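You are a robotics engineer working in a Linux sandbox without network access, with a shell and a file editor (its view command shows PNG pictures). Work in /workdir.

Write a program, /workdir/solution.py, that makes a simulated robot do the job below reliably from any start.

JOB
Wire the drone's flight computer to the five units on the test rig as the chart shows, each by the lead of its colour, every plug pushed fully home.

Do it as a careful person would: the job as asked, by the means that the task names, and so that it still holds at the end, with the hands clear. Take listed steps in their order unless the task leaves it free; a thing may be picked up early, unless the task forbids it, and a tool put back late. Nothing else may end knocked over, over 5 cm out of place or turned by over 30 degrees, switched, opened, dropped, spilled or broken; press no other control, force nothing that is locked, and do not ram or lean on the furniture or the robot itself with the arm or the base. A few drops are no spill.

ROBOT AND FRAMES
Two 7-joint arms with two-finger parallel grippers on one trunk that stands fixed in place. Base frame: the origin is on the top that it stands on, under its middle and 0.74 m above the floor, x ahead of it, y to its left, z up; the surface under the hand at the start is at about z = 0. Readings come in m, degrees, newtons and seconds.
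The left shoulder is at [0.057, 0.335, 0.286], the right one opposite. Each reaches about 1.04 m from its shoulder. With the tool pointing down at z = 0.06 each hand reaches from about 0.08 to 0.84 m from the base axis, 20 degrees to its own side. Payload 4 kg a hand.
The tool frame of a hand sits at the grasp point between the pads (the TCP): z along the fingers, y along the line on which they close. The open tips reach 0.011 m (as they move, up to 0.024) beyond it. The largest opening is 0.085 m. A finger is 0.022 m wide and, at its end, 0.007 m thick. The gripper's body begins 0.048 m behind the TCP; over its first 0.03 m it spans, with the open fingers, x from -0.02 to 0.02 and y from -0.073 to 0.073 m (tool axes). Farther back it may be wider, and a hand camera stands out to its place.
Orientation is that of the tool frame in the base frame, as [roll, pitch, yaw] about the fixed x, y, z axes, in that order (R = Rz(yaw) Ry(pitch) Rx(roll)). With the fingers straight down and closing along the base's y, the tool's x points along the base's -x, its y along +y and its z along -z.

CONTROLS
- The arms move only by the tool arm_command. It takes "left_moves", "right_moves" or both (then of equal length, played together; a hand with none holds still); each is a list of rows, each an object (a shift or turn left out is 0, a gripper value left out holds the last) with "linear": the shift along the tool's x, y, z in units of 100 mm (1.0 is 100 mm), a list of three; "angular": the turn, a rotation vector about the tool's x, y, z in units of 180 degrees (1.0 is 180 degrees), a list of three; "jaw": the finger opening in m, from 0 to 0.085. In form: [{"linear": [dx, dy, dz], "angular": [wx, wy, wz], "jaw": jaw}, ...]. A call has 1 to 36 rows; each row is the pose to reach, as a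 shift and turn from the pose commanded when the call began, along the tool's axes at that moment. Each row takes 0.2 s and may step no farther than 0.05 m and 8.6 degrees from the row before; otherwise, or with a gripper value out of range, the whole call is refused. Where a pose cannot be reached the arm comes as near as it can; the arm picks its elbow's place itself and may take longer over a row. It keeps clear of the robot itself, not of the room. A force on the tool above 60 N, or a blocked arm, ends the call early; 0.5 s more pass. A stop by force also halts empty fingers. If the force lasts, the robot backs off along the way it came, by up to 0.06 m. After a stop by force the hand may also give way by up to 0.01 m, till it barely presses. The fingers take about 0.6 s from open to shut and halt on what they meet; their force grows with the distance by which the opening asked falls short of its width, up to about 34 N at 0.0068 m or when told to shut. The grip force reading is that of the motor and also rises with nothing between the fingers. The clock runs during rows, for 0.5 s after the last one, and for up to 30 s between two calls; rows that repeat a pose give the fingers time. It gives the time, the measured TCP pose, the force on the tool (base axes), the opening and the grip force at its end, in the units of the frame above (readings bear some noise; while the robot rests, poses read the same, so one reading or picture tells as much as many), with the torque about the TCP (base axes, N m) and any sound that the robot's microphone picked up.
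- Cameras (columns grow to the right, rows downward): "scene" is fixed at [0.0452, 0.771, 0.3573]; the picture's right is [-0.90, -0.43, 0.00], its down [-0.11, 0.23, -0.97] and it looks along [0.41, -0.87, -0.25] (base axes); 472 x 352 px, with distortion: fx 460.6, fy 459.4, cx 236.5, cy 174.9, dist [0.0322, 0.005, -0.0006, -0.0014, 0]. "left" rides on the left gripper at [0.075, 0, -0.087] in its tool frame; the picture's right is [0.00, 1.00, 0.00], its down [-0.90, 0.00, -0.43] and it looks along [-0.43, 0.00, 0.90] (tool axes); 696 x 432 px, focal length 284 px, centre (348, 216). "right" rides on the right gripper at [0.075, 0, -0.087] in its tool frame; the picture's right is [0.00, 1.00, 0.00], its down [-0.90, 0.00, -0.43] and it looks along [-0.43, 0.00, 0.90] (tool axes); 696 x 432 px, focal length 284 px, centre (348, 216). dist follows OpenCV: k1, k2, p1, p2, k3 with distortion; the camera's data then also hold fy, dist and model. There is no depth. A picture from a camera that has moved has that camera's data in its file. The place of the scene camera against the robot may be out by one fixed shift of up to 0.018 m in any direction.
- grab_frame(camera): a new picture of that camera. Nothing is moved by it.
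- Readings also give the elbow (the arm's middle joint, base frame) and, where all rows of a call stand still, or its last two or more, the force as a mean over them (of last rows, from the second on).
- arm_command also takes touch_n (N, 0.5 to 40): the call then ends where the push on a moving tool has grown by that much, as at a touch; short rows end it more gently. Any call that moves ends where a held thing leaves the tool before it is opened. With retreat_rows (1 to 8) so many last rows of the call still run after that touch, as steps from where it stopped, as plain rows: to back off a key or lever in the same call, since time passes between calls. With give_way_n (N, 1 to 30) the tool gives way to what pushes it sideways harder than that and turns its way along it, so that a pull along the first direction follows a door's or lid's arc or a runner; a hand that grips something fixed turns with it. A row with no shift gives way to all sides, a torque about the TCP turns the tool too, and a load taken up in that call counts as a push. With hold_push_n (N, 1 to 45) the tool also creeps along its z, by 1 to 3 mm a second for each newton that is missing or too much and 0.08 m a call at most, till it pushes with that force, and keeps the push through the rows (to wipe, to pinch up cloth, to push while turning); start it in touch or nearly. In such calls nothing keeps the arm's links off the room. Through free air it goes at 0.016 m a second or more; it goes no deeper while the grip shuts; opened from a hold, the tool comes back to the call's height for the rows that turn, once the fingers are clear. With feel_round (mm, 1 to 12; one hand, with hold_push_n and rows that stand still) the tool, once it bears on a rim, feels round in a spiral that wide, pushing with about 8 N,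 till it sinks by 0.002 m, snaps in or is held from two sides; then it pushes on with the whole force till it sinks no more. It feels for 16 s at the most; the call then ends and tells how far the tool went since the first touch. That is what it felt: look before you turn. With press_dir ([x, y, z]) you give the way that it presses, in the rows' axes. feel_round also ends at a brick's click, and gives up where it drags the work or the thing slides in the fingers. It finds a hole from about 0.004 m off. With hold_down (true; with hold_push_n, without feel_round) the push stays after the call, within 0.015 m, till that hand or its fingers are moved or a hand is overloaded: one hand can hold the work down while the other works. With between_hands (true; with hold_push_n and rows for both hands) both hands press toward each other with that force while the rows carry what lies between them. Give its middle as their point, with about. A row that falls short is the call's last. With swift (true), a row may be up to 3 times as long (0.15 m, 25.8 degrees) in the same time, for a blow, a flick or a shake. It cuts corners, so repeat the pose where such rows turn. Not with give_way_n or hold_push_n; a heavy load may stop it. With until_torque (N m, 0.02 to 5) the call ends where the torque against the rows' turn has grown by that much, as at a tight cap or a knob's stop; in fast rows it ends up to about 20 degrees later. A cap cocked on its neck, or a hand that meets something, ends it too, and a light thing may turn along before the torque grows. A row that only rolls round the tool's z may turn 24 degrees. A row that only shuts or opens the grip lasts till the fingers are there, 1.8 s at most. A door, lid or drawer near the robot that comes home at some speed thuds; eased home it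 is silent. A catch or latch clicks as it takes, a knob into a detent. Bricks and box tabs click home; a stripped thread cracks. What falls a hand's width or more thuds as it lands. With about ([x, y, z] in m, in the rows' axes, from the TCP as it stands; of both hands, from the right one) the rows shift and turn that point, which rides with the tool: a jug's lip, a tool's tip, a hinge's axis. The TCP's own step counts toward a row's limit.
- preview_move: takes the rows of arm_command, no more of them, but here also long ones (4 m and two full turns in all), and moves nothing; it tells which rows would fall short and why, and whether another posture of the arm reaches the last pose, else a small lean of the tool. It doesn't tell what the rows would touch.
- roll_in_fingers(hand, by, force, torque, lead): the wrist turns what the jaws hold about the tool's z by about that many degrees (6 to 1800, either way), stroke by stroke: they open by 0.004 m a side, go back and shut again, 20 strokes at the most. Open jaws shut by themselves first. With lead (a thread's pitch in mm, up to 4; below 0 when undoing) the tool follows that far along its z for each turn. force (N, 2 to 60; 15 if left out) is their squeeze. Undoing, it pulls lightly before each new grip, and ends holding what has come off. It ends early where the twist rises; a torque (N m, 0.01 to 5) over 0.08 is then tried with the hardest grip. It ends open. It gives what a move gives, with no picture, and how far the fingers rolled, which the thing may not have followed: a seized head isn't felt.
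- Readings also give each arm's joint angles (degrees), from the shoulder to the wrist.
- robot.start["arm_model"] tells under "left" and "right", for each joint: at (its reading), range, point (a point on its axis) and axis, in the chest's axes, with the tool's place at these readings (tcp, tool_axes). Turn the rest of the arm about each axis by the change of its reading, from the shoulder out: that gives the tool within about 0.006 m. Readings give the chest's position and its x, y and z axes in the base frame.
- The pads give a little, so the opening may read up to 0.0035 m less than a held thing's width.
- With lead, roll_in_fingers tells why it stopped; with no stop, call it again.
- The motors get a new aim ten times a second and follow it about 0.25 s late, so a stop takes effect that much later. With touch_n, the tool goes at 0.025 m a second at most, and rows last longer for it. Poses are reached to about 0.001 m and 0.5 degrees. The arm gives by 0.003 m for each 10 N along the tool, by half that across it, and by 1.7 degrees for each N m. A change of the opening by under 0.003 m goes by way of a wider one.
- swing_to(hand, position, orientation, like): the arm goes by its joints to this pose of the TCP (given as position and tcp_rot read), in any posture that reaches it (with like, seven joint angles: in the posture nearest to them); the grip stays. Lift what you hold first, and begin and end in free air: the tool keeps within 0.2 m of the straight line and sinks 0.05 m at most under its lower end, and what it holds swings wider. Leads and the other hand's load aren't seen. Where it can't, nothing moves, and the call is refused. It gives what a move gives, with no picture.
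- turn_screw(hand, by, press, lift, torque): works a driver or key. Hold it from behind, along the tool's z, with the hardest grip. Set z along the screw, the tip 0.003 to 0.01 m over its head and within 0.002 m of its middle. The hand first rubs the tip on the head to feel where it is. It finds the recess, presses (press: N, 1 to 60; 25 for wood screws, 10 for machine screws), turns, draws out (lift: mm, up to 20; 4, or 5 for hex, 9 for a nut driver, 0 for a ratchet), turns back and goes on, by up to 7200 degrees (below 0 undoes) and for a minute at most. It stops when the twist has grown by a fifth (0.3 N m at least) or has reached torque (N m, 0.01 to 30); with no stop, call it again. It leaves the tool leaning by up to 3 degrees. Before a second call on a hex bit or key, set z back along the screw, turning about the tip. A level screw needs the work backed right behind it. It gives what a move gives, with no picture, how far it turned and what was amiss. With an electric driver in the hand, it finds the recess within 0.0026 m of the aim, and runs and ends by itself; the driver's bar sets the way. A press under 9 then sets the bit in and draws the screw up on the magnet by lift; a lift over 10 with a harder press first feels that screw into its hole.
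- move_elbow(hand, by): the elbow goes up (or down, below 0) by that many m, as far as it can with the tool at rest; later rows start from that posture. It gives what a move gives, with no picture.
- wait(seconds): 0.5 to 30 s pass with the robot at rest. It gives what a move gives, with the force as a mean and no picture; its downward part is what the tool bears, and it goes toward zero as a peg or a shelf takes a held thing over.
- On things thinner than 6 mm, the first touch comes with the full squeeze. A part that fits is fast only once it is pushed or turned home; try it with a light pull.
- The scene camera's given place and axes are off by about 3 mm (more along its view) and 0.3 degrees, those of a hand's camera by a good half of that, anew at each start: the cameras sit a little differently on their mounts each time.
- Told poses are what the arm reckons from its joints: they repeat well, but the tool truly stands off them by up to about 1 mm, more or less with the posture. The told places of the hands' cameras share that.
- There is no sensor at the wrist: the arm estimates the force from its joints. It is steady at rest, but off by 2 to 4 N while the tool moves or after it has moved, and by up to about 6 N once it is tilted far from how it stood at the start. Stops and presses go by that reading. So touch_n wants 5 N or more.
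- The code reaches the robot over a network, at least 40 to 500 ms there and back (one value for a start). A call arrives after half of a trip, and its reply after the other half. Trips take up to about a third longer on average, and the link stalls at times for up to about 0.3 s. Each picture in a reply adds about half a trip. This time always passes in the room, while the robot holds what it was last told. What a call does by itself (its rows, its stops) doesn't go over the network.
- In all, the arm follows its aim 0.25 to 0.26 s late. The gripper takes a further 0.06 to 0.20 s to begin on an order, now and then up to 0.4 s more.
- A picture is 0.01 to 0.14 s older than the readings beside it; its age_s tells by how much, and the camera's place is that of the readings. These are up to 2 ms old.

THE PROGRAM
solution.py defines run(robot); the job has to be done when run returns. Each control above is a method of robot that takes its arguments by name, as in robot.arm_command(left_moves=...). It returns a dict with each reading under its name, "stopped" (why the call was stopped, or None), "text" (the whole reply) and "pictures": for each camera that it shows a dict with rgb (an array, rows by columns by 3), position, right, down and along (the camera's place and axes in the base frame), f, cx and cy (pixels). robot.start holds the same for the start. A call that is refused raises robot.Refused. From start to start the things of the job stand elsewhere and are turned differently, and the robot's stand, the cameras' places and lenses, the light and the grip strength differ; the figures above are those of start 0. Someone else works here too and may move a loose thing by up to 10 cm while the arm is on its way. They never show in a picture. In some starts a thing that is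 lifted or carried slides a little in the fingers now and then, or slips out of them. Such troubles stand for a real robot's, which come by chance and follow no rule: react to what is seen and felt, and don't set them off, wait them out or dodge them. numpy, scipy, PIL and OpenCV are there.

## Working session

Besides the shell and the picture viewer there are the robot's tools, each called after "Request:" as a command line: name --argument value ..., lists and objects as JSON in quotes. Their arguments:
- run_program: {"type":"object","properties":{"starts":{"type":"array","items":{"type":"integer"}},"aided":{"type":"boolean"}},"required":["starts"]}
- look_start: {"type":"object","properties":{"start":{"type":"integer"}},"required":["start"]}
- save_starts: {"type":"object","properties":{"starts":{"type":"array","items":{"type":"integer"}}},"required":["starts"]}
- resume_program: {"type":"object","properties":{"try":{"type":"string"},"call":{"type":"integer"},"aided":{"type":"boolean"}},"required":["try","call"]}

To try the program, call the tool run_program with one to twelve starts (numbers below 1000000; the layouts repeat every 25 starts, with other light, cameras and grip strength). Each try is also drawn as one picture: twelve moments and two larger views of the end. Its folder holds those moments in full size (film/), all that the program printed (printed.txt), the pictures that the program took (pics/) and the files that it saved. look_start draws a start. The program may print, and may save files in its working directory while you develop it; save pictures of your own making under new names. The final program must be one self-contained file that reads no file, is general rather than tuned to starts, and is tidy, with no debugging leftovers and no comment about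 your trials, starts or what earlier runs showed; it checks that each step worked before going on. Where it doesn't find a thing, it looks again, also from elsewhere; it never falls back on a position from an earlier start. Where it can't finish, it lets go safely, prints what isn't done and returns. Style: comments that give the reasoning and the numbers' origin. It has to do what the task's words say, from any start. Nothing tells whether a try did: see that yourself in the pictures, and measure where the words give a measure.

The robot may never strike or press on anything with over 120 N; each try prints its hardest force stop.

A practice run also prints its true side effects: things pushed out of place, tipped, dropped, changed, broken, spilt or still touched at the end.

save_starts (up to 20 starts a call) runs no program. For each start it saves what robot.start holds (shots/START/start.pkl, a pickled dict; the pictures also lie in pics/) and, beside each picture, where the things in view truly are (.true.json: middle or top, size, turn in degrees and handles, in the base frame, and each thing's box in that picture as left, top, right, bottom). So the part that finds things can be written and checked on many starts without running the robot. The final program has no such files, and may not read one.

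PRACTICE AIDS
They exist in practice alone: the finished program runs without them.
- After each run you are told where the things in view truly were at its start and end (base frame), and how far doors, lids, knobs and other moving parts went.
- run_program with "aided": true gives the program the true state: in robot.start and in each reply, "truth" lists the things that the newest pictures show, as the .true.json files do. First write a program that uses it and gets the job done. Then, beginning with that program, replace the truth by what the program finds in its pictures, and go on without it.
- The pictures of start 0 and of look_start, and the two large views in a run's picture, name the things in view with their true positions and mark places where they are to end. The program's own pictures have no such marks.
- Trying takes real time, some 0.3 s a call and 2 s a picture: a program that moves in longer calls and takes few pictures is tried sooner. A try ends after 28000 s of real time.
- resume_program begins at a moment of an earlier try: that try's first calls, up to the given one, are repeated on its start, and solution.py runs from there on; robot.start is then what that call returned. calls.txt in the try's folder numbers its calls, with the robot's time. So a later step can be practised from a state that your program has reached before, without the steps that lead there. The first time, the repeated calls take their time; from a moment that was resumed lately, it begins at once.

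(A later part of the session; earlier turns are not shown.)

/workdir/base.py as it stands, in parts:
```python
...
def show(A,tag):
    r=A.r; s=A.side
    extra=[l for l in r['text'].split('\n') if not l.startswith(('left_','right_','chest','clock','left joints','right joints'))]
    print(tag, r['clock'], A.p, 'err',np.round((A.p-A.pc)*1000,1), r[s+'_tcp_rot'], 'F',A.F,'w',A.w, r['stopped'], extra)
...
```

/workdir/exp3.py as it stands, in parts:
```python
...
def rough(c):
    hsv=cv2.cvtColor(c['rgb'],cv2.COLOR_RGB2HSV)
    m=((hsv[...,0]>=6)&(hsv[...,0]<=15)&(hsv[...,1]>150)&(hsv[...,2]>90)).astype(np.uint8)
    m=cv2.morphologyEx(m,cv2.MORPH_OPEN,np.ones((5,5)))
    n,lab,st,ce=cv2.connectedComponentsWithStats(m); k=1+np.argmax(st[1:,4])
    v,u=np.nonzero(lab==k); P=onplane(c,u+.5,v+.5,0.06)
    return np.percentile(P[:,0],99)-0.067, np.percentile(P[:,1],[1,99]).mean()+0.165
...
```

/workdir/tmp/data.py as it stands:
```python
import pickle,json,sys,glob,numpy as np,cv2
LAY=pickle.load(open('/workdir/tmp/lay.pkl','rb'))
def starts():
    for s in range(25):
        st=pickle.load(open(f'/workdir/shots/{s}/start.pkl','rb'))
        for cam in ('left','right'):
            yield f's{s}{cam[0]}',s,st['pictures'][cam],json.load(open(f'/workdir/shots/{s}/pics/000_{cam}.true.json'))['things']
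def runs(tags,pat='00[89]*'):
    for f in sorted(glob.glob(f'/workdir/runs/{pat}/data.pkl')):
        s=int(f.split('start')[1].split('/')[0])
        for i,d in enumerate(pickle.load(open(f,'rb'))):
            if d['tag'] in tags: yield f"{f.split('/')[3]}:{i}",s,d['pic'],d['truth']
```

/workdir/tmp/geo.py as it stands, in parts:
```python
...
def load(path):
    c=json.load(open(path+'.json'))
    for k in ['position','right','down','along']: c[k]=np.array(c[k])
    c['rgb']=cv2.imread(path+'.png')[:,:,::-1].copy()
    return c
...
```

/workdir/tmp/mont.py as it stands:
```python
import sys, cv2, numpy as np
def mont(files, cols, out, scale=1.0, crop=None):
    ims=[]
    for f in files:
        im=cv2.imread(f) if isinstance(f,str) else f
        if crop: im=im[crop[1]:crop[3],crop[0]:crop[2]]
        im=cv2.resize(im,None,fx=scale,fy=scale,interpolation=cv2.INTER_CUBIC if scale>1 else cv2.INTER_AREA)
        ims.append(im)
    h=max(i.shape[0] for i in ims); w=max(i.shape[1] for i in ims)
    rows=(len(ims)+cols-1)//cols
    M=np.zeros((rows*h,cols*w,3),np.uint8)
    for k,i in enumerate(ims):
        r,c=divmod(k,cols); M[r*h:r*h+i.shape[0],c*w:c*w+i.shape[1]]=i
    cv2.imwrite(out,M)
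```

```bash
mkdir -p /workdir/src; cd /workdir/src; cat > a_head.py <<'E'
"""Wire the flight computer to the five units on the test rig.

The hand cameras survey the table before every move. One plug at a time is picked from above,
lined up with its socket by eye and pushed in until it snaps home. The order keeps finished
cables from falling across plugs that are still loose; a plug that is in the way is laid aside.

Lengths are in m, angles in degrees. Unless said otherwise, places are in the rig's frame: the
origin lies on the table under the middle of the computer's front, x points into the rig, y runs
along it to the left and z is up. Loose things therefore have x < 0.
"""
from collections import namedtuple

import cv2
import numpy as np
from scipy.spatial.transform import Rotation

# The chart's five rows, as (computer's port, unit), in the order of work: the short hauls first,
# and on the computer from the outer ports inward, so that no cable crosses in front of an empty port.
CHART = {
    'blue': ('USB 1', 'CAMERA'),
    'red': ('DC IN', 'POWER'),
    'yellow': ('LAN', 'LIDAR'),
    'white': ('USB 2', 'RADIO'),
    'green': ('USB-C', 'PILOT'),
}

# The rig is one rigid piece. Its sockets' places and the sizes below were measured in close
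# pictures; where the rig stands is found anew each time.
SOCKET_Y = {'CAMERA': 0.29, 'RADIO': 0.16, 'USB 1': 0.068, 'USB 2': 0.034, 'USB-C': 0.0,
            'LAN': -0.034, 'DC IN': -0.068, 'PILOT': -0.165, 'LIDAR': -0.26, 'POWER': -0.355}
SOCKET_Z = 0.036
RIG_Y = (-0.41, 0.35)       # the ends of the mounting plate
PLATE_X = -0.004            # its front edge
PILOT_BOX = (0.067, 0.06)   # depth and height of the orange unit

# width and height of the coloured body; tip: from its middle to the end of the metal nose;
# depth: how far the nose goes in; mouth: width and height of the socket's dark opening
Shape = namedtuple('Shape', 'width height tip depth mouth')
SHAPE = {
    'blue': Shape(0.017, 0.010, 0.025, 0.009, (0.013, 0.0055)),
    'white': Shape(0.017, 0.010, 0.025, 0.009, (0.013, 0.0055)),
    'green': Shape(0.014, 0.009, 0.021, 0.007, (0.0095, 0.0035)),
    'yellow': Shape(0.015, 0.013, 0.027, 0.0125, (0.013, 0.010)),
    'red': Shape(0.012, 0.012, 0.025, 0.009, (0.006, 0.006)),
}
BODY = 0.028                # length of every plug's body

Plug = namedtuple('Plug', 'colour xy yaw score')    # xy: middle of the body; yaw: where the nose points


def ramp(value, low, high):
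    """0 at low, 1 at high, linear in between."""
    return np.clip((value - low) / (high - low), 0, 1)


def wrap(angle):
    return (angle + 180) % 360 - 180


def heading(yaw):
    return np.array([np.cos(np.radians(yaw)), np.sin(np.radians(yaw))])


def grid(*axes):
    """Every combination of the values on the axes, along the last dimension."""
    return np.stack(np.meshgrid(*axes, indexing='ij'), -1)


class Frame:
    """A frame on the table, given by its origin and yaw in the base frame."""

    def __init__(self, x=0.0, y=0.0, yaw=0.0):
        self.origin = np.array([x, y, 0.0])
        self.axes = Rotation.from_euler('z', yaw, degrees=True).as_matrix()

    def from_base(self, point):
        return (np.asarray(point) - self.origin) @ self.axes

    def to_base(self, point):
        return self.origin + np.asarray(point) @ self.axes.T

E
cat > b_see.py <<'E'

# ---------------------------------------------------------------------------------- seeing

class Picture:
    """A hand camera's picture, with the camera's place in the given frame."""

    def __init__(self, data, frame):
        self.rgb = data['rgb']
        self.place = frame.from_base(data['position'])
        self.axes = np.array([data['right'], data['down'], data['along']]) @ frame.axes
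        self.focal = data['f']
        self.centre = np.array([data['cx'], data['cy']]) - 0.5      # pixel indices count from 0.5

    def pixel(self, points):
        seen = (points - self.place) @ self.axes.T
        return self.centre + self.focal * seen[..., :2] / np.maximum(seen[..., 2:], 1e-3)

    def on_level(self, pixels, z):
        rays = (pixels - self.centre) / self.focal @ self.axes[:2] + self.axes[2]
        return self.place + rays * (z - self.place[2]) / rays[..., 2:]

    def log_colour(self, points):
        """Log RGB at a 2-D array of points. Differences of logs don't depend on light or colour cast."""
        uv = self.pixel(points).astype(np.float32)
        rgb = cv2.remap(self.rgb.astype(np.float32), uv[..., 0], uv[..., 1], cv2.INTER_LINEAR)
        return np.log(rgb + 4)

    def shows(self, points):
        """Whether points lie in the part of the picture that the hand's own fingers leave free."""
        uv = self.pixel(points)
        return (uv >= 0).all(-1) & (uv[..., 0] < self.rgb.shape[1] - 1) & (uv[..., 1] < 256)


class TableMap:
    """The table in front of the rig seen from above, as one layer of 0..1 for each lead's colour."""

    CELL = 0.001
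    LEVEL = 0.005       # half a plug's height

    def __init__(self, picture, low, high):
        self.picture, self.low = picture, np.array(low)
        points = grid(np.arange(low[0], high[0], self.CELL), np.arange(low[1], high[1], self.CELL),
                      [self.LEVEL])[:, :, 0]
        on_rig = (points[..., 0] > PLATE_X - 0.002) & (points[..., 1] > RIG_Y[0]) & (points[..., 1] < RIG_Y[1])
        self.seen = picture.shows(points) & ~on_rig
        colour = picture.log_colour(points)
        self.layers = self._classify(colour - self._bare_table(colour))

    def _bare_table(self, colour):
        """The table's own colour at each cell: a median over 60 mm, which follows glare and shadows."""
        usual = np.median(colour[self.seen], 0) if self.seen.any() else colour[0, 0]
        tint = colour - usual
        plain = self.seen & (np.ptp(tint, axis=-1) < 0.3)
        coarse = np.where(plain[..., None], colour, usual)[::4, ::4]
        coarse = cv2.medianBlur((coarse * 45).astype(np.uint8), 15)     # 45: log 259 fits a byte
        return cv2.resize((coarse.astype(np.float32) + 0.5) / 45, colour.shape[1::-1])

    def _classify(self, against_table):
        # Log ratios (R/G, B/G) of the leads against the table: red (0.9, 0.1), yellow (0.07, -1.0),
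        # green (-0.8, -0.3), blue (-0.45, 0.7), white (-0.07, 0.16) and lighter. The ramps sit at
        # about a third of those, where a blurred edge or a sheen still passes.
        red, green, blue = np.moveaxis(against_table, -1, 0)
        a, b = red - green, blue - green
        layers = {
            'red': ramp(a, 0.15, 0.45) * ramp(b, -0.4, -0.25),
            'yellow': ramp(-b, 0.15, 0.5) * ramp(np.abs(a - 0.07), 0.35, 0.25),
            'green': ramp(-a, 0.15, 0.45) * ramp(b, 0.1, -0.05),
            'blue': ramp(b, 0.25, 0.5),
            'white': ramp(b - a, 0.06, 0.15) * ramp(b - a, 0.5, 0.35) * ramp(b, 0.0, 0.05) * ramp(green, -0.08, 0.08),
        }
        return {name: (layer * self.seen).astype(np.float32) for name, layer in layers.items()}

    def at(self, layer, xy):
        """A layer's values at a 2-D array of places; 0 off the map."""
        cell = ((xy - self.low) / self.CELL).astype(np.float32)
        return cv2.remap(layer, cell[..., 1], cell[..., 0], cv2.INTER_LINEAR)

    def plugs(self, colour):
        """All plugs of a colour, the best first. A body is three cables thick, so it survives a blur."""
        thick = cv2.blur(self.layers[colour], (9, 9))
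        found = []
        for _ in range(12):
            _, most, _, (j, i) = cv2.minMaxLoc(thick)
            if most < 0.7:
                break
            plug = self._fit(colour, self.low + np.array([i, j]) * self.CELL)
            cv2.circle(thick, (j, i), 8, 0, -1)
            if plug.score > 0.45:
                found.append(plug)
                for along in (-0.008, 0, 0.008):
                    i, j = ((plug.xy + along * heading(plug.yaw) - self.low) / self.CELL).astype(int)
                    cv2.circle(thick, (int(j), int(i)), 8, 0, -1)
        return distinct(found)

    def _fit(self, colour, near):
        """The pose of the plug's outline that matches the layer best, searched from coarse to fine."""
        best = np.array([*near, 0.0])
        for steps in ((np.arange(-12, 13, 3), np.arange(-180, 180, 15)),
                      (np.arange(-3, 4, 1), np.arange(-12, 13, 4)),
                      (np.arange(-1, 1.1, 0.5), np.arange(-4, 5, 1))):
            poses = best + grid(steps[0] / 1000, steps[0] / 1000, steps[1]).reshape(-1, 3)
            scores = self._match(colour, poses)
            best = poses[np.argmax(scores)]
        return Plug(colour, best[:2], wrap(best[2]), float(scores.max()))

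    def _match(self, colour, poses):
        """1 where the colour fills the body and the boot and ends at the outline, about 0 for no match."""
        shape = SHAPE[colour]
        half, end = shape.width / 2, BODY / 2
        # Each row: place along and across the plug, the outline's outward normal there, weight.
        rows = []
        for side in (-1, 1):
            for gap in (0.0015, 0.003):
                for inside in (-1, 1):
                    out = -inside * gap
                    rows += [(x, side * (half + out), 0, side, inside) for x in np.linspace(-0.011, 0.011, 5)]
                    rows += [(end + out, side * y, 1, 0, inside) for y in (0.3 * half, 0.75 * half)]
                    rows += [(-end - out, side * max(0.8 * half, 0.0055), -1, 0, 2 * inside)]
            rows += [(-end - x, side * 0.007, 0, 0, -1) for x in (0.006, 0.010, 0.014)]     # beside the boot
            rows += [(shape.tip + 0.004, side * 0.001, 0, 0, -2)]                           # beyond the nose
        rows += [(-end - x, 0, 0, 0, 2) for x in (0.003, 0.006, 0.009, 0.012, 0.016)]       # boot and cable
        rows = np.array(rows)

        ahead = heading(poses[:, 2]).T[:, None]
        across = ahead[..., ::-1] * [-1, 1]
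        places = poses[:, None, :2] + rows[:, :1] * ahead + rows[:, 1:2] * across
        normals = rows[:, 2:3] * ahead + rows[:, 3:4] * across
        # Seen aslant, the outline is the body's top edge on the far side and its foot on the near side.
        eye = self.picture.place
        slant = (poses[0, :2] - eye[:2]) / (eye[2] - self.LEVEL)
        level = shape.height * (0.5 + 0.4 * np.sign(normals @ slant))
        places += (level - self.LEVEL)[..., None] * slant
        weights = rows[:, 4]
        return self.at(self.layers[colour], places) @ weights / weights[weights > 0].sum()


def distinct(plugs):
    """Of sightings that overlap keep the best; two real plugs are at least a body's width apart."""
    kept = []
    for plug in sorted(plugs, key=lambda p: -p.score):
        def overlaps(other):
            offset = plug.xy - other.xy
            return abs(offset @ heading(other.yaw)) < 0.02 and abs(offset @ heading(other.yaw + 90)) < 0.008
        if not any(other.colour == plug.colour and overlaps(other) for other in kept):
            kept.append(plug)
    return kept

E
cd ../tmp; cat > t_plug.py <<'E'
import time,itertools
from data import *
exec(open('../src/a_head.py').read()+open('../src/b_see.py').read())
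OFF={'green':0.002,'yellow':-0.001}
E_={};miss=[];fp=[];n=0;tt=0
src={'starts':starts(),'survey':runs(('survey',)),'hover':runs(('hover',))}
for kind,it in src.items():
  for name,s,c,T in it:
    fx,yc,_=LAY[s%25]; F=Frame(fx,yc); pic=Picture(c,F); t0=time.time()
    M=TableMap(pic,(-0.32,pic.place[1]-0.42),(0.0,pic.place[1]+0.42))
    D=[p for col in SHAPE for p in M.plugs(col)]; tt+=time.time()-t0;n+=1
    used=set()
    for t in T:
        if 'plug' not in t['name']: continue
        col=t['name'].split()[0]; yaw=t['yaw']+90; q=F.from_base(t['centre']); q[:2]+=OFF.get(col,0)*heading(yaw)
        ap=pic.on_level(pic.pixel(q),SHAPE[col].height/2)[:2]
        m=[(np.linalg.norm(p.xy-ap),i) for i,p in enumerate(D) if p.colour==col]
        hit=m and min(m)[0]<0.012
        if hit: used.add(min(m)[1])
        d3=np.r_[heading(yaw),0]
        if q[2]>0.009 or not pic.shows(np.array([q+0.018*d3,q-0.028*d3])).all() or abs(q[1]-pic.place[1])>min(0.39,pic.place[2]*1.0): continue
        if not hit: miss.append((name,col,np.round(q,3))); continue
        p=D[min(m)[1]]; e=p.xy-q[:2]
        E_.setdefault((kind,col),[]).append([e@heading(yaw)*1e3,e@heading(yaw+90)*1e3,wrap(p.yaw-yaw),p.score*100])
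        if abs(wrap(p.yaw-yaw))>15 or np.linalg.norm(e)>0.006: print('bad',name,col,np.round(e,4),round(wrap(p.yaw-yaw)),round(p.score,2),t['tilt'])
    fp+=[(name,p.colour,np.round(p.xy,3),round(p.score,2)) for i,p in enumerate(D) if i not in used]
for k,v in E_.items():
    v=np.array(v); print(k,len(v),'med',np.round(np.median(v,0),1),'sd',np.round(1.48*np.median(abs(v-np.median(v,0)),0),1),'minscore',v[:,3].min().round())
print('miss',len(miss),*miss[:12],sep='\n');print('fp',len(fp),*fp[:14],sep='\n');print(tt/n)
E
python3 t_plug.py
```

```text
bad s6r white [ 0.003  -0.0057] 1 0.88 90
bad s6r white [ 0.003  -0.0067] -1 0.81 90
bad s8l white [ 0.0025 -0.0073] -8 0.66 90
bad s8l white [ 0.0035 -0.0078] -8 0.63 90
bad s9l white [-0.0035 -0.0114] -9 0.6 90
bad s10l red [ 0.005  -0.0035] -1 0.87 90
bad s11r white [ 0.005  -0.0049] -1 0.96 90
bad s11r white [ 0.005  -0.0054] 0 0.86 90
bad s11r red [ 0.004  -0.0049] -2 0.95 90
bad s22l white [ 0.004  -0.0058] 3 0.68 90
bad 009_start12:36 white [-0.001  -0.0029] -88 0.6 89
bad 009_start12:42 white [ 0.006  -0.0022] -78 0.5 89
bad 009_start12:48 white [-0.005  -0.0088] -95 0.46 89
bad 009_start12:48 yellow [-0.001  -0.0012] -179 0.92 90
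bad 009_start12:54 yellow [-0.0005 -0.0007] 179 0.92 90
bad 009_start12:60 white [ 0.006  -0.0075] -72 0.48 89
bad 009_start12:60 yellow [-0.0005 -0.0009] -180 0.94 90
bad 009_start16:24 yellow [ 0.0001 -0.004 ] 177 0.92 90
bad 009_start16:30 yellow [-0.0014 -0.0046] -179 0.78 90
bad 009_start16:30 yellow [-0.0044 -0.0022] 178 0.9 91
bad 009_start16:25 yellow [-0.0049 -0.0036] 177 0.96 90
bad 009_start16:25 yellow [-0.0039 -0.0017] -178 0.87 90
bad 009_start16:31 yellow [-0.0034 -0.0036] -180 0.92 90
bad 009_start16:49 yellow [ 0.0018 -0.0078] 5 0.81 84
('starts', 'blue') 67 med [ 0.7 -0.3  0.  95.9] sd [1.9 1.7 1.5 4.3] minscore 80.0
('starts', 'green') 37 med [-0.2  0.   0.  94.4] sd [2.  1.8 1.5 2.5] minscore 83.0
('starts', 'yellow') 88 med [-0.7 -0.3  0.  92.5] sd [1.9 2.  3.  3.9] minscore 85.0
('starts', 'red') 68 med [ 1.9 -0.9  1.  91.2] sd [1.8 1.8 1.5 4.5] minscore 79.0
('starts', 'white') 51 med [ 1.5 -1.   0.  84.3] sd [ 1.5  2.4  1.5 12.1] minscore 60.0
('survey', 'blue') 68 med [ 0.5  0.3  1.  92.1] sd [1.7 1.7 1.5 6.2] minscore 77.0
('survey', 'green') 46 med [ 0.2 -0.4 -1.  86.7] sd [1.  3.5 1.5 6.8] minscore 79.0
('survey', 'yellow') 46 med [-0.5 -0.2  0.  90.6] sd [1.7 0.8 3.  4.2] minscore 57.0
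('survey', 'red') 51 med [-0.6  0.4  1.  88.9] sd [ 2.2  1.6  1.5 11. ] minscore 61.0
('survey', 'white') 22 med [ 1.7 -1.4 -0.5 81.4] sd [ 1.6  2.1  0.7 18.4] minscore 46.0
('hover', 'white') 17 med [ 1.6 -0.4  0.  94.6] sd [1.6 1.1 1.5 7.8] minscore 83.0
('hover', 'red') 21 med [ 0.5  0.4  0.  93.4] sd [1.1 1.1 1.5 5.1] minscore 68.0
('hover', 'blue') 25 med [ 1.5  0.3  0.  95.6] sd [1.4 1.  1.5 5.6] minscore 75.0
('hover', 'yellow') 23 med [ 0.6  0.4  0.  97.3] sd [1.6 1.1 3.  3.6] minscore 81.0
('hover', 'green') 17 med [-0.6  0.6  0.  98.7] sd [1.8 2.  1.5 1. ] minscore 88.0
miss
1
('009_start12:54', 'white', array([-0.11 , -0.079,  0.009]))
fp
122
('s3l', 'yellow', array([-0.18 , -0.096]), 0.45)
('s4l', 'red', array([-0.234, -0.175]), 0.47)
('s16l', 'white', array([-0.005,  0.337]), 0.53)
('s16l', 'white', array([-0.006, -0.113]), 0.52)
('s16l', 'white', array([-0.004, -0.052]), 0.46)
('s16l', 'white', array([-0.004, -0.001]), 0.46)
('s16l', 'white', array([-0.004, -0.09 ]), 0.46)
('s16l', 'white', array([-0.004,  0.02 ]), 0.46)
('008_start5:0', 'yellow', array([-0.078,  0.1  ]), 0.48)
('009_start0:12', 'yellow', array([-0.064, -0.008]), 0.59)
('009_start0:12', 'yellow', array([-0.063, -0.06 ]), 0.52)
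('009_start0:24', 'red', array([-0.118, -0.139]), 0.47)
('009_start0:30', 'white', array([-0.145,  0.113]), 0.47)
('009_start0:30', 'yellow', array([-0.054, -0.063]), 0.56)
0.4829291705544113
```

```bash
cd /workdir/tmp; cat >> t_plug.py <<'E'
from mont import *
P={name:(s,c) for name,s,c,T in itertools.chain(starts(),runs(('survey','hover')))}
fp.sort(key=lambda f:-f[3]); ims=[]
for name,col,xy,sc in fp[:40]:
    s,c=P[name]; fx,yc,_=LAY[s%25]; pic=Picture(c,Frame(fx,yc))
    pts=grid(xy[0]-np.arange(-.04,.04,.0005),xy[1]-np.arange(-.04,.04,.0005),[0.005])[:,:,0]
    im=(np.exp(pic.log_colour(pts))-4).clip(0,255).astype(np.uint8)[:,:,::-1].copy()
    cv2.putText(im,f'{col[0]}{sc} {name[-9:]}',(2,12),0,0.4,(0,0,0)); ims.append(im)
mont(ims,10,'m1.png')
E
python3 t_plug.py >/dev/null
```

```text
(no output)
```

View /workdir/tmp/m1.png

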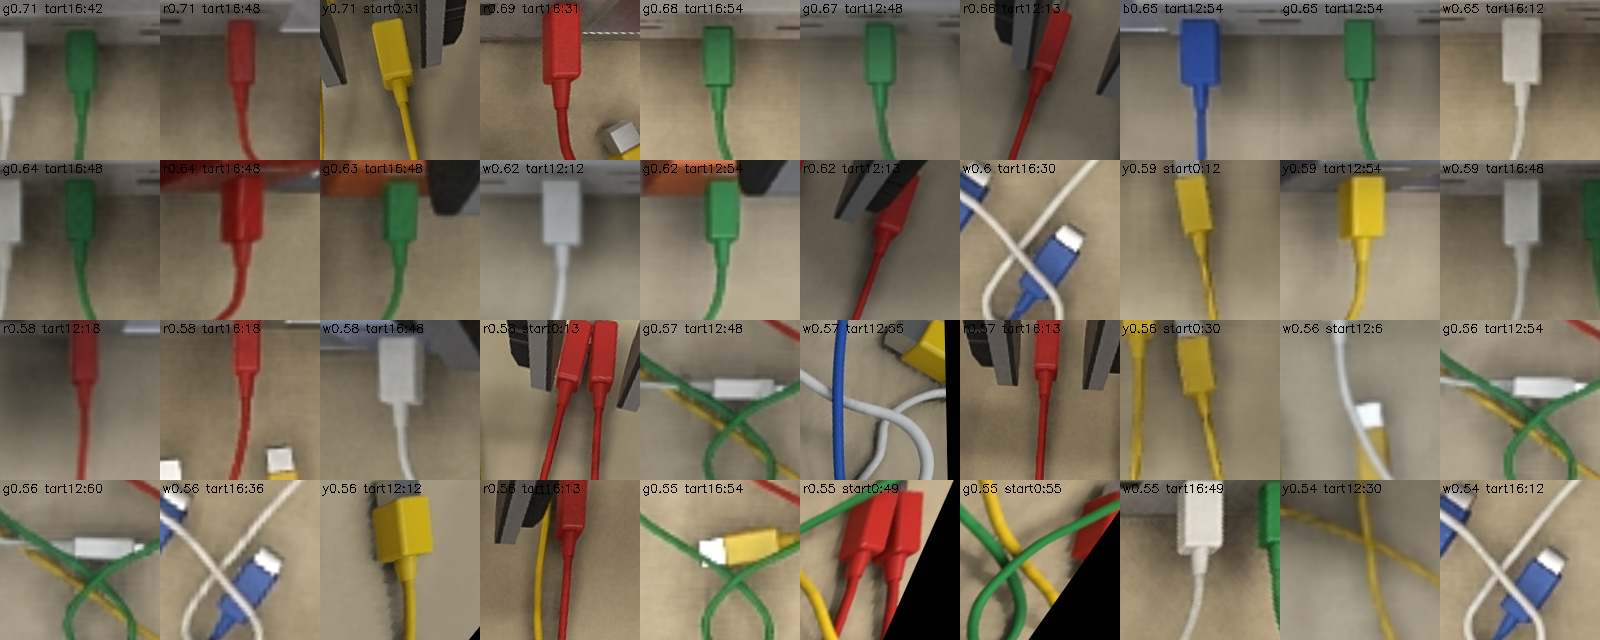

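```bash
cd /workdir/src; cat > c_rig.py <<'E'

def spot_rig(data):
    """The rig's rough frame from its one orange unit, or None if that isn't in full view."""
    picture = Picture(data, Frame())
    hsv = cv2.cvtColor(picture.rgb, cv2.COLOR_RGB2HSV)
    orange = cv2.morphologyEx(cv2.inRange(hsv, (6, 151, 91), (15, 255, 255)), cv2.MORPH_OPEN, np.ones((5, 5)))
    count, labels, stats, _ = cv2.connectedComponentsWithStats(orange)
    if count < 2:
        return None
    pixels = np.argwhere(labels == 1 + np.argmax(stats[1:, cv2.CC_STAT_AREA]))[:, ::-1]
    top = picture.on_level(pixels, PILOT_BOX[1])
    (front, right), (back, left) = np.percentile(top[:, :2], [1, 99], axis=0)
    if not (0.055 < back - front < 0.12 and 0.042 < left - right < 0.10):
        return None
    return Frame(back - PILOT_BOX[0], (left + right) / 2 - SOCKET_Y['PILOT'])


def square_up(rough, datas):
    """Fit the frame to the plate's long front edge, where the table's beige turns to grey metal."""
    xs, ys = np.arange(-0.02, 0.02, 0.0005), np.arange(RIG_Y[0] + 0.02, RIG_Y[1] - 0.02, 0.004)
    yaws = np.arange(-5, 5.01, 0.1)
    pivot = SOCKET_Y['PILOT']
    edge = np.zeros((len(yaws), len(xs)))
    for data in datas:
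        picture = Picture(data, rough)
        for k, yaw in enumerate(yaws):
            points = grid(xs, ys, [0.0])[:, :, 0]
            points[..., 0] -= np.tan(np.radians(yaw)) * (points[..., 1] - pivot)
            colour = picture.log_colour(points)
            blueness = np.clip(colour[..., 2] - colour[..., 0], -0.4, 0.1)
            edge[k] += (np.gradient(blueness, axis=0) * picture.shows(points).all(0)).sum(1)
    k, i = np.unravel_index(np.argmax(cv2.GaussianBlur(edge, (0, 0), 2)), edge.shape)
    origin = rough.to_base([xs[i] - PLATE_X, pivot, 0])[:2] - pivot * heading(yaws[k] + 90)
    return Frame(*origin, yaws[k])


def socket_offset(picture, name, colour, grip):
    """How far the socket lies to the left of the plug held before it, or None if it doesn't show.

    Both are read from one picture, so the camera's mounting error cancels.
    """
    step = 0.0002
    # The pads and the plug between them are mirror images about the plug's axis.
    ys = np.arange(-0.02, 0.02, step)
    points = grid(np.arange(-0.016, 0.004, 0.0005), ys, [SHAPE[colour].height / 2])[:, :, 0] + grip
    edges = np.abs(np.gradient(cv2.GaussianBlur(picture.log_colour(points), (0, 0), 2), axis=1)).sum(-1)
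    edges = np.sqrt(edges) - np.sqrt(edges).mean()
    shifts = np.arange(-20, 21)
    mirror = [(edges[:, 20 + s:len(ys) - 20 + s] * edges[:, 20 + s:len(ys) - 20 + s][:, ::-1]).sum() for s in shifts]
    plug_y = grip[1] + ys.mean() + step * shifts[np.argmax(mirror)]

    # The socket's mouth mirrors the black gripper: look for a dark patch in a lighter frame.
    ys, zs = plug_y + np.arange(-0.016, 0.016, step), SOCKET_Z + np.arange(-0.012, 0.012, step)
    light = picture.log_colour(grid([0.0], ys, zs)[0]).max(-1)
    w, h = np.round(np.array(SHAPE[colour].mouth) / step / 2).astype(int)
    rim = 8

    def patch(wide, high, dy=0, dz=0):
        return np.roll(cv2.blur(light, (high, wide)), (-dy, -dz), (0, 1))
    inside = patch(2 * w - 1, 2 * h - 1)
    sides = [patch(rim - 1, 2 * h - 1, s * (w + rim // 2), 0) for s in (-1, 1)]
    sides += [patch(2 * w - 1, rim - 1, 0, s * (h + rim // 2)) for s in (-1, 1)]
    contrast = 0.5 * np.mean(sides, 0) + 0.5 * np.min(sides, 0) - inside
    contrast[np.abs(ys - plug_y) > 0.007] = 0
    contrast[:, np.abs(zs - SOCKET_Z) > 0.0065] = 0
    j, k = np.unravel_index(np.argmax(contrast), contrast.shape)
    return ys[j] - plug_y, zs[k] - SOCKET_Z, contrast[j, k], plug_y - grip[1]

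E
cd ../tmp; cat > t_rig.py <<'E'
from data import *
exec(open('../src/a_head.py').read()+open('../src/b_see.py').read()+open('../src/c_rig.py').read())
np.set_printoptions(precision=1,suppress=True,linewidth=200)
def err(F,s): 
    fx,yc,_=LAY[s%25]; return np.r_[(F.origin[:2]-[fx,yc])*1e3,np.degrees(np.arctan2(F.axes[1,0],F.axes[0,0]))]
A=[];B=[]
S=list(starts())
for (n1,s,c1,_),(n2,_,c2,_) in zip(S[::2],S[1::2]):
    F=spot_rig(c2); Fl=spot_rig(c1)
    if F is None: print('none',s); continue
    if Fl is not None: print('left',s,err(Fl,s))
    A.append(err(F,s)); B.append(err(square_up(F,[c1,c2]),s))
print(np.array(A).T[:2],'\n',np.array(B).T)
for name,s,c,T in runs(('survey',),'008*'):
    fx,yc,_=LAY[s]; F=spot_rig(c)
    print(name,F and err(F,s),err(square_up(Frame(fx+0.003,yc),[c]),s))
JOBS=[('white','USB 2'),('white','RADIO'),('red','DC IN'),('red','POWER'),('yellow','LAN'),('yellow','LIDAR'),('green','USB-C'),('green','PILOT'),('blue','USB 1'),('blue','CAMERA')]
for s in (0,12,16):
    D=[d for d in pickle.load(open(f'../runs/009_start{s}/data.pkl','rb')) if d['tag']=='pre']; fx,yc,_=LAY[s]; F=Frame(fx,yc)
    for d,(col,name) in zip(D,JOBS):
        if abs(d['w']-SHAPE[col].width)>0.002: continue
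        p=F.from_base(d['p']); g=p.copy(); g[2]=0.036
        t=[F.from_base(t['centre']) for t in d['truth'] if t['name']==col+' plug' and np.linalg.norm(F.from_base(t['centre'])-g)<0.01]
        o=socket_offset(Picture(d['pic'],F),name,col,g)
        print(s,name,d['side'][0],np.array(o)*[1e3,1e3,10,1e3],'tcp',round((SOCKET_Y[name]-p[1])*1e3,1),'true',t and round((SOCKET_Y[name]-t[0][1])*1e3,1))
E
python3 t_rig.py
```

```text
left 0 [-1.3 14.6  0. ]
left 1 [1.4 6.1 0. ]
left 2 [ 1.2 23.3  0. ]
left 3 [2.2 6.6 0. ]
left 4 [-0.4 12.2  0. ]
left 5 [ 2.3 31.4  0. ]
left 6 [0.3 7.8 0. ]
left 7 [3.6 7.6 0. ]
left 8 [3.9 6.6 0. ]
left 9 [ 0.1 -1.8  0. ]
left 10 [ 3.8 11.2  0. ]
left 11 [ 2.  14.7  0. ]
left 12 [2.7 1.9 0. ]
left 13 [ 1.  11.7  0. ]
left 14 [0.7 9.8 0. ]
left 15 [ 3.4 -4.9  0. ]
left 16 [-0.6  5.6  0. ]
left 17 [ 0.5 11.3  0. ]
left 18 [-2.6 12.2  0. ]
left 19 [ 0.4 11.5  0. ]
left 20 [2.1 8.7 0. ]
left 21 [ 0.6 13.9  0. ]
left 22 [3.2 6.2 0. ]
left 23 [-1.4 10.6  0. ]
left 24 [-1.2  9.9  0. ]
[[-2.2 -0.3 -0.6 -2.7  1.3 -1.9  2.  -1.2  3.3 -0.9  0.   3.5 -0.6  0.1  1.4 -1.5  2.   0.6  0.5 -0.7 -0.5 -0.9 -0.5 -1.5  1.6]
 [ 1.5  1.6 -0.   0.5 -2.  -0.9 -2.2 -0.8  0.7 -1.6 -1.  -4.4 -2.2  1.5 -0.5 -1.1 -1.5 -2.6  1.3  0.9 -2.3  1.2 -0.1 -1.6 -3.5]] 
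 [[ 6.1  1.6  5.8  6.1  7.1  7.3  7.2  7.1  9.7  5.   9.7 10.   7.2  6.3  7.8  6.   6.7  5.5  6.2  6.   7.8  7.9  6.   6.   7.3]
 [ 1.5  1.6 -0.   0.5 -2.  -0.9 -2.2 -0.8  0.7 -1.6 -1.  -4.4 -2.2  1.5 -0.5 -1.1 -1.5 -2.6  1.3  0.9 -2.3  1.2 -0.1 -1.6 -3.5]
 [-0.1  0.2  0.2 -0.1  0.1  0.1  0.6 -0.1  0.2  0.2  0.1  0.2  0.4  0.1  0.4 -0.   0.1  0.4  0.3  0.1 -0.1 -0.1  0.2 -0.   0.6]]
008_start12:0 [ 1.9 42.1  0. ] [-0.4 -0.6  5. ]
008_start12:1 [ 0.7 -1.   0. ] [ 1.4 -0.6 -5. ]
008_start16:0 None [14.1 -0.5  4.3]
008_start16:1 [-0.  -1.1  0. ] [ 1.4 -0.6 -5. ]
008_start20:0 [ 3.1 43.3  0. ] [-27.4  -0.6   5. ]
008_start20:1 [ 0.3 -1.7  0. ] [ 1.4 -0.6 -5. ]
008_start5:0 [-0.3 44.7  0. ] [ 1.4 -0.6 -5. ]
008_start5:1 [ 0.9 -1.   0. ] [ 1.4 -0.6 -5. ]
0 USB 2 r [-0.  -3.  11.8  1.3] tcp -0.1 true 0.0
0 RADIO r [ 0.8 -3.  14.1  1.3] tcp 0.6 true 1.0
0 LAN r [ 0.2 -1.8 10.8  1.3] tcp 0.4 true -0.0
0 LIDAR r [ 0.4 -0.4  6.8  1.7] tcp 0.9 true 1.0
0 USB-C l [ 0.2 -3.   8.4  2.3] tcp 0.6 true 0.0
0 PILOT l [-1.  -3.2  9.6  2.3] tcp -0.7 true -1.0
0 CAMERA l [-1.2 -2.4 11.2  1.9] tcp -0.6 true -1.0
12 USB 2 r [-0.4 -2.4  9.  -0.1] tcp -0.2 true 0.0
12 RADIO r [ 0.4 -2.8 11.4 -0.1] tcp 0.4 true 0.0
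12 DC IN r [ 0.2 -2.6  9.5 -0.3] tcp -0.2 true 0.0
12 POWER r [ 1.4 -1.6  8.4 -0.5] tcp 0.3 true 1.0
12 LAN r [ 1.  -1.8  6.  -0.3] tcp 1.1 true 2.0
12 LIDAR r [ 1.2 -1.6  7.3 -0.1] tcp 0.6 true 1.0
12 USB-C r [ 0.8 -2.2  8.2 -0.3] tcp 0.8 true 1.0
12 PILOT l [ 0.6  1.  10.9  0.7] tcp 0.4 true 1.0
12 USB 1 l [-0.6  1.2 10.7  1.1] tcp -0.7 true -1.0
12 CAMERA l [-0.6  1.  12.1  0.9] tcp -0.7 true -1.0
16 USB 2 r [-0.4 -0.2 11.7  0.3] tcp 0.1 true 0.0
16 RADIO r [ 0.2 -0.2 10.5  0.5] tcp 0.6 true 0.0
16 DC IN r [-0.  -0.2 10.7  0.1] tcp -0.0 true -0.0
16 POWER r [-0.8  1.6  3.8  0.3] tcp -0.1 true -1.0
16 LIDAR r [-3.8  6.4  2.7  3.9] tcp -46.0 true []
16 USB-C l [-0.2 -2.4 10.7 -1.9] tcp -0.6 true 0.0
16 PILOT l [ 0.4 -2.   9.6 -1.9] tcp 0.1 true 0.0
16 CAMERA l [-0.2 -2.2 12.9 -1.9] tcp -0.5 true 0.0
```

```bash
cd /workdir/tmp; python3 - <<'E'
import re
s=open('../src/c_rig.py').read()
a=s.index('def square_up'); b=s.index('def socket_offset')
s=s[:a]+'''def square_up(rough, data):
    """Fit the frame to the plate's long front edge, where the table's beige turns to grey metal."""
    picture = Picture(data, rough)
    pivot = SOCKET_Y['PILOT']
    xs, ys = np.arange(-0.02, 0.02, 0.0005), np.arange(RIG_Y[0] + 0.02, 0.2, 0.004)
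    yaws = np.arange(-10, 10.01, 0.1)
    edge = []
    for yaw in yaws:
        points = grid(xs, ys, [0.0])[:, :, 0]
        points[..., 0] -= np.tan(np.radians(yaw)) * (points[..., 1] - pivot)
        colour = picture.log_colour(points)
        edge.append(np.gradient(np.clip(colour[..., 2] - colour[..., 0], -0.4, 0.1), axis=0).sum(1))
    edge = cv2.GaussianBlur(np.array(edge), (0, 0), 2)
    k, i = np.unravel_index(np.argmax(edge), edge.shape)
    origin = rough.to_base([xs[i] - PLATE_X, pivot, 0])[:2] - pivot * heading(yaws[k] + 90)
    return Frame(*origin, yaws[k])


'''+s[b:]
open('../src/c_rig.py','w').write(s)
E
cat > t_rig2.py <<'E'
from data import *
from mont import *
exec(open('../src/a_head.py').read()+open('../src/b_see.py').read()+open('../src/c_rig.py').read())
np.set_printoptions(precision=1,suppress=True,linewidth=200)
def err(F,s): 
    fx,yc,_=LAY[s%25]; return np.r_[(F.origin[:2]-[fx,yc])*1e3,np.degrees(np.arctan2(F.axes[1,0],F.axes[0,0]))]
ims=[]
for name,s,c,T in runs(('survey',)):
    if name.split(':')[1] not in ('0','1','54'): continue
    fx,yc,_=LAY[s]; F=Frame(fx+0.003,yc)
    print(name,err(square_up(F,c),s))
    if name.endswith(':1'):
        pic=Picture(c,Frame(fx,yc))
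        a=(np.exp(pic.log_colour(grid(0.09-np.arange(0,.12,.0005),0.2-np.arange(0,.65,.0005),[0.0])[:,:,0]))-4).clip(0,255).astype(np.uint8)[:,:,::-1].copy()
        cv2.line(a,(0,180),(40,180),(255,0,255)); cv2.line(a,(1220,180),(1300,180),(255,0,255)); cv2.line(a,(1220,150),(1220,200),(255,0,255)); ims.append(a)
mont(ims[:3],1,'m1.png')
E
python3 t_rig2.py
```

```text
008_start12:0 [ 8.3 -0.   0.4]
008_start12:1 [ 7.3 -0.   0.4]
008_start16:0 [ 5. -0. -0.]
008_start16:1 [ 8. -0. -0.]
008_start20:0 [ 9.6 -0.   0.5]
008_start20:1 [ 7.8 -0.  -0.1]
008_start5:0 [ 9.5  0.  -0. ]
008_start5:1 [ 6.9 -0.   0.2]
009_start0:0 [ 4.9 -0.   0.2]
009_start0:54 [ 5.7 -0.   0.1]
009_start12:0 [ 6.6 -0.   0.5]
009_start12:54 [ 7.6 -0.   0.5]
009_start16:0 [ 3.6 -0.   0.3]
009_start16:54 [ 5.2 -0.   0.1]
```

View /workdir/tmp/m1.png

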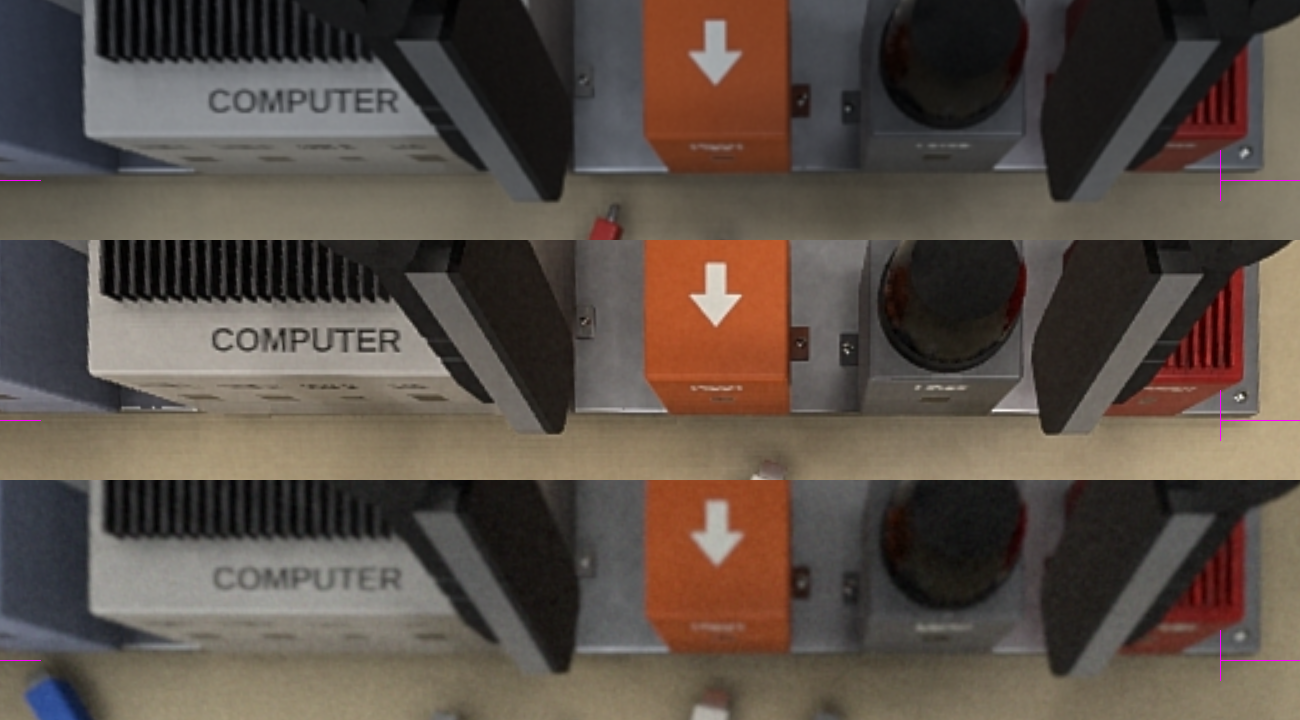

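```bash
cd /workdir/tmp; python3 - <<'E'
s=open('../src/c_rig.py').read()
s=s.replace("points = grid(xs, ys, [0.0])[:, :, 0]\n        points[..., 0] -=","points = grid(xs, ys, [PLATE_TOP])[:, :, 0]\n        points[..., 0] -=")
s=s.replace("""        edge.append(np.gradient(np.clip(colour[..., 2] - colour[..., 0], -0.4, 0.1), axis=0).sum(1))
""","""        tint = np.ptp(colour - table, axis=-1)
        edge.append(np.gradient(ramp(tint, 0.05, 0.2), axis=0).sum(1))
""")
s=s.replace("    edge = []\n","    table = np.median(picture.log_colour(grid(xs - 0.05, ys, [0.0])[:, :, 0]), (0, 1))\n    edge = []\n")
s=s.replace("xs[i] - PLATE_X","xs[i]")
open('../src/c_rig.py','w').write(s)
s=open('../src/a_head.py').read()
s=s.replace("RIG_Y = (-0.41, 0.35)       # the ends of the mounting plate\nPLATE_X = -0.004            # its front edge","RIG_Y = (-0.425, 0.36)      # the ends of the mounting plate, whose front edge is flush with the units\nPLATE_TOP = 0.011")
open('../src/a_head.py','w').write(s)
s=open('../src/b_see.py').read()
s=s.replace("> PLATE_X - 0.002","> -0.002")
open('../src/b_see.py','w').write(s)
E
python3 t_rig2.py; python3 - <<'E'
from data import *
exec(open('../src/a_head.py').read()+open('../src/b_see.py').read()+open('../src/c_rig.py').read())
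np.set_printoptions(precision=1,suppress=True,linewidth=200)
B=[]
for n,s,c,_ in list(starts())[1::2]:
    fx,yc,_=LAY[s]; F=square_up(spot_rig(c),c); B.append(np.r_[(F.origin[:2]-[fx,yc])*1e3,np.degrees(np.arctan2(F.axes[1,0],F.axes[0,0]))])
print(np.array(B).T)
for s in (0,12,16):
    D=pickle.load(open(f'../runs/009_start{s}/data.pkl','rb'))
    S={(t['name'][0],round(t['centre'][1]-LAY[s][1],2)):round(t['centre'][0]-LAY[s][0],4) for d in D if d['tag']=='survey' for t in d['truth'] if 'plug' in t['name'] and abs(t['centre'][2]-0.036)<0.002}
    print(S)
E
```

```text
008_start12:0 [ 0.5  0.  -0. ]
008_start12:1 [-0.1 -0.   0.2]
008_start16:0 [-2.4 -0.  -0.2]
008_start16:1 [ 0.8 -0.  -0.1]
008_start20:0 [ 1.5  0.  -0. ]
008_start20:1 [ 0.3 -0.  -0.1]
008_start5:0 [ 0.  0. -0.]
008_start5:1 [-2.3 -0.   0.1]
009_start0:0 [-2. -0. -0.]
009_start0:54 [-2.2 -0.  -0.1]
009_start12:0 [ 0.4 -0.   0.2]
009_start12:54 [ 0.4 -0.   0.2]
009_start16:0 [-2.5 -0.  -0. ]
009_start16:54 [-0.7 -0.  -0.1]
[[-0.9  2.1 -1.4 -1.9  0.8 -3.2 -1.2 -0.4  2.8 -0.6 -1.1  2.  -0.6  0.8  2.2 -0.2  1.6  1.9 -1.  -1.   0.4  0.2 -1.  -0.5  1.4]
 [ 1.5  1.6 -0.   0.5 -2.  -0.9 -2.2 -0.8  0.7 -1.6 -1.  -4.4 -2.2  1.5 -0.5 -1.1 -1.5 -2.6  1.3  0.9 -2.3  1.2 -0.1 -1.6 -3.5]
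 [-0.3 -0.3  0.1 -0.1 -0.   0.1  0.4 -0.1 -0.  -0.1  0.2 -0.  -0.   0.1  0.1 -0.1 -0.2  0.1  0.2  0.1 -0.3 -0.2  0.2 -0.2 -0.1]]
{('w', 0.03): -0.016, ('w', 0.16): -0.016, ('y', -0.03): -0.013, ('y', -0.26): -0.013, ('g', 0.0): -0.016, ('g', -0.16): -0.016, ('b', 0.29): -0.016}
{('w', 0.03): -0.016, ('w', 0.16): -0.016, ('r', -0.07): -0.016, ('r', -0.35): -0.016, ('y', -0.26): -0.013, ('g', 0.0): -0.016, ('g', -0.17): -0.016, ('b', 0.07): -0.016, ('b', 0.29): -0.016}
{('w', 0.03): -0.016, ('w', 0.16): -0.016, ('r', -0.07): -0.016, ('r', -0.36): -0.016, ('g', 0.0): -0.016, ('g', -0.17): -0.016, ('b', 0.29): -0.016}
```

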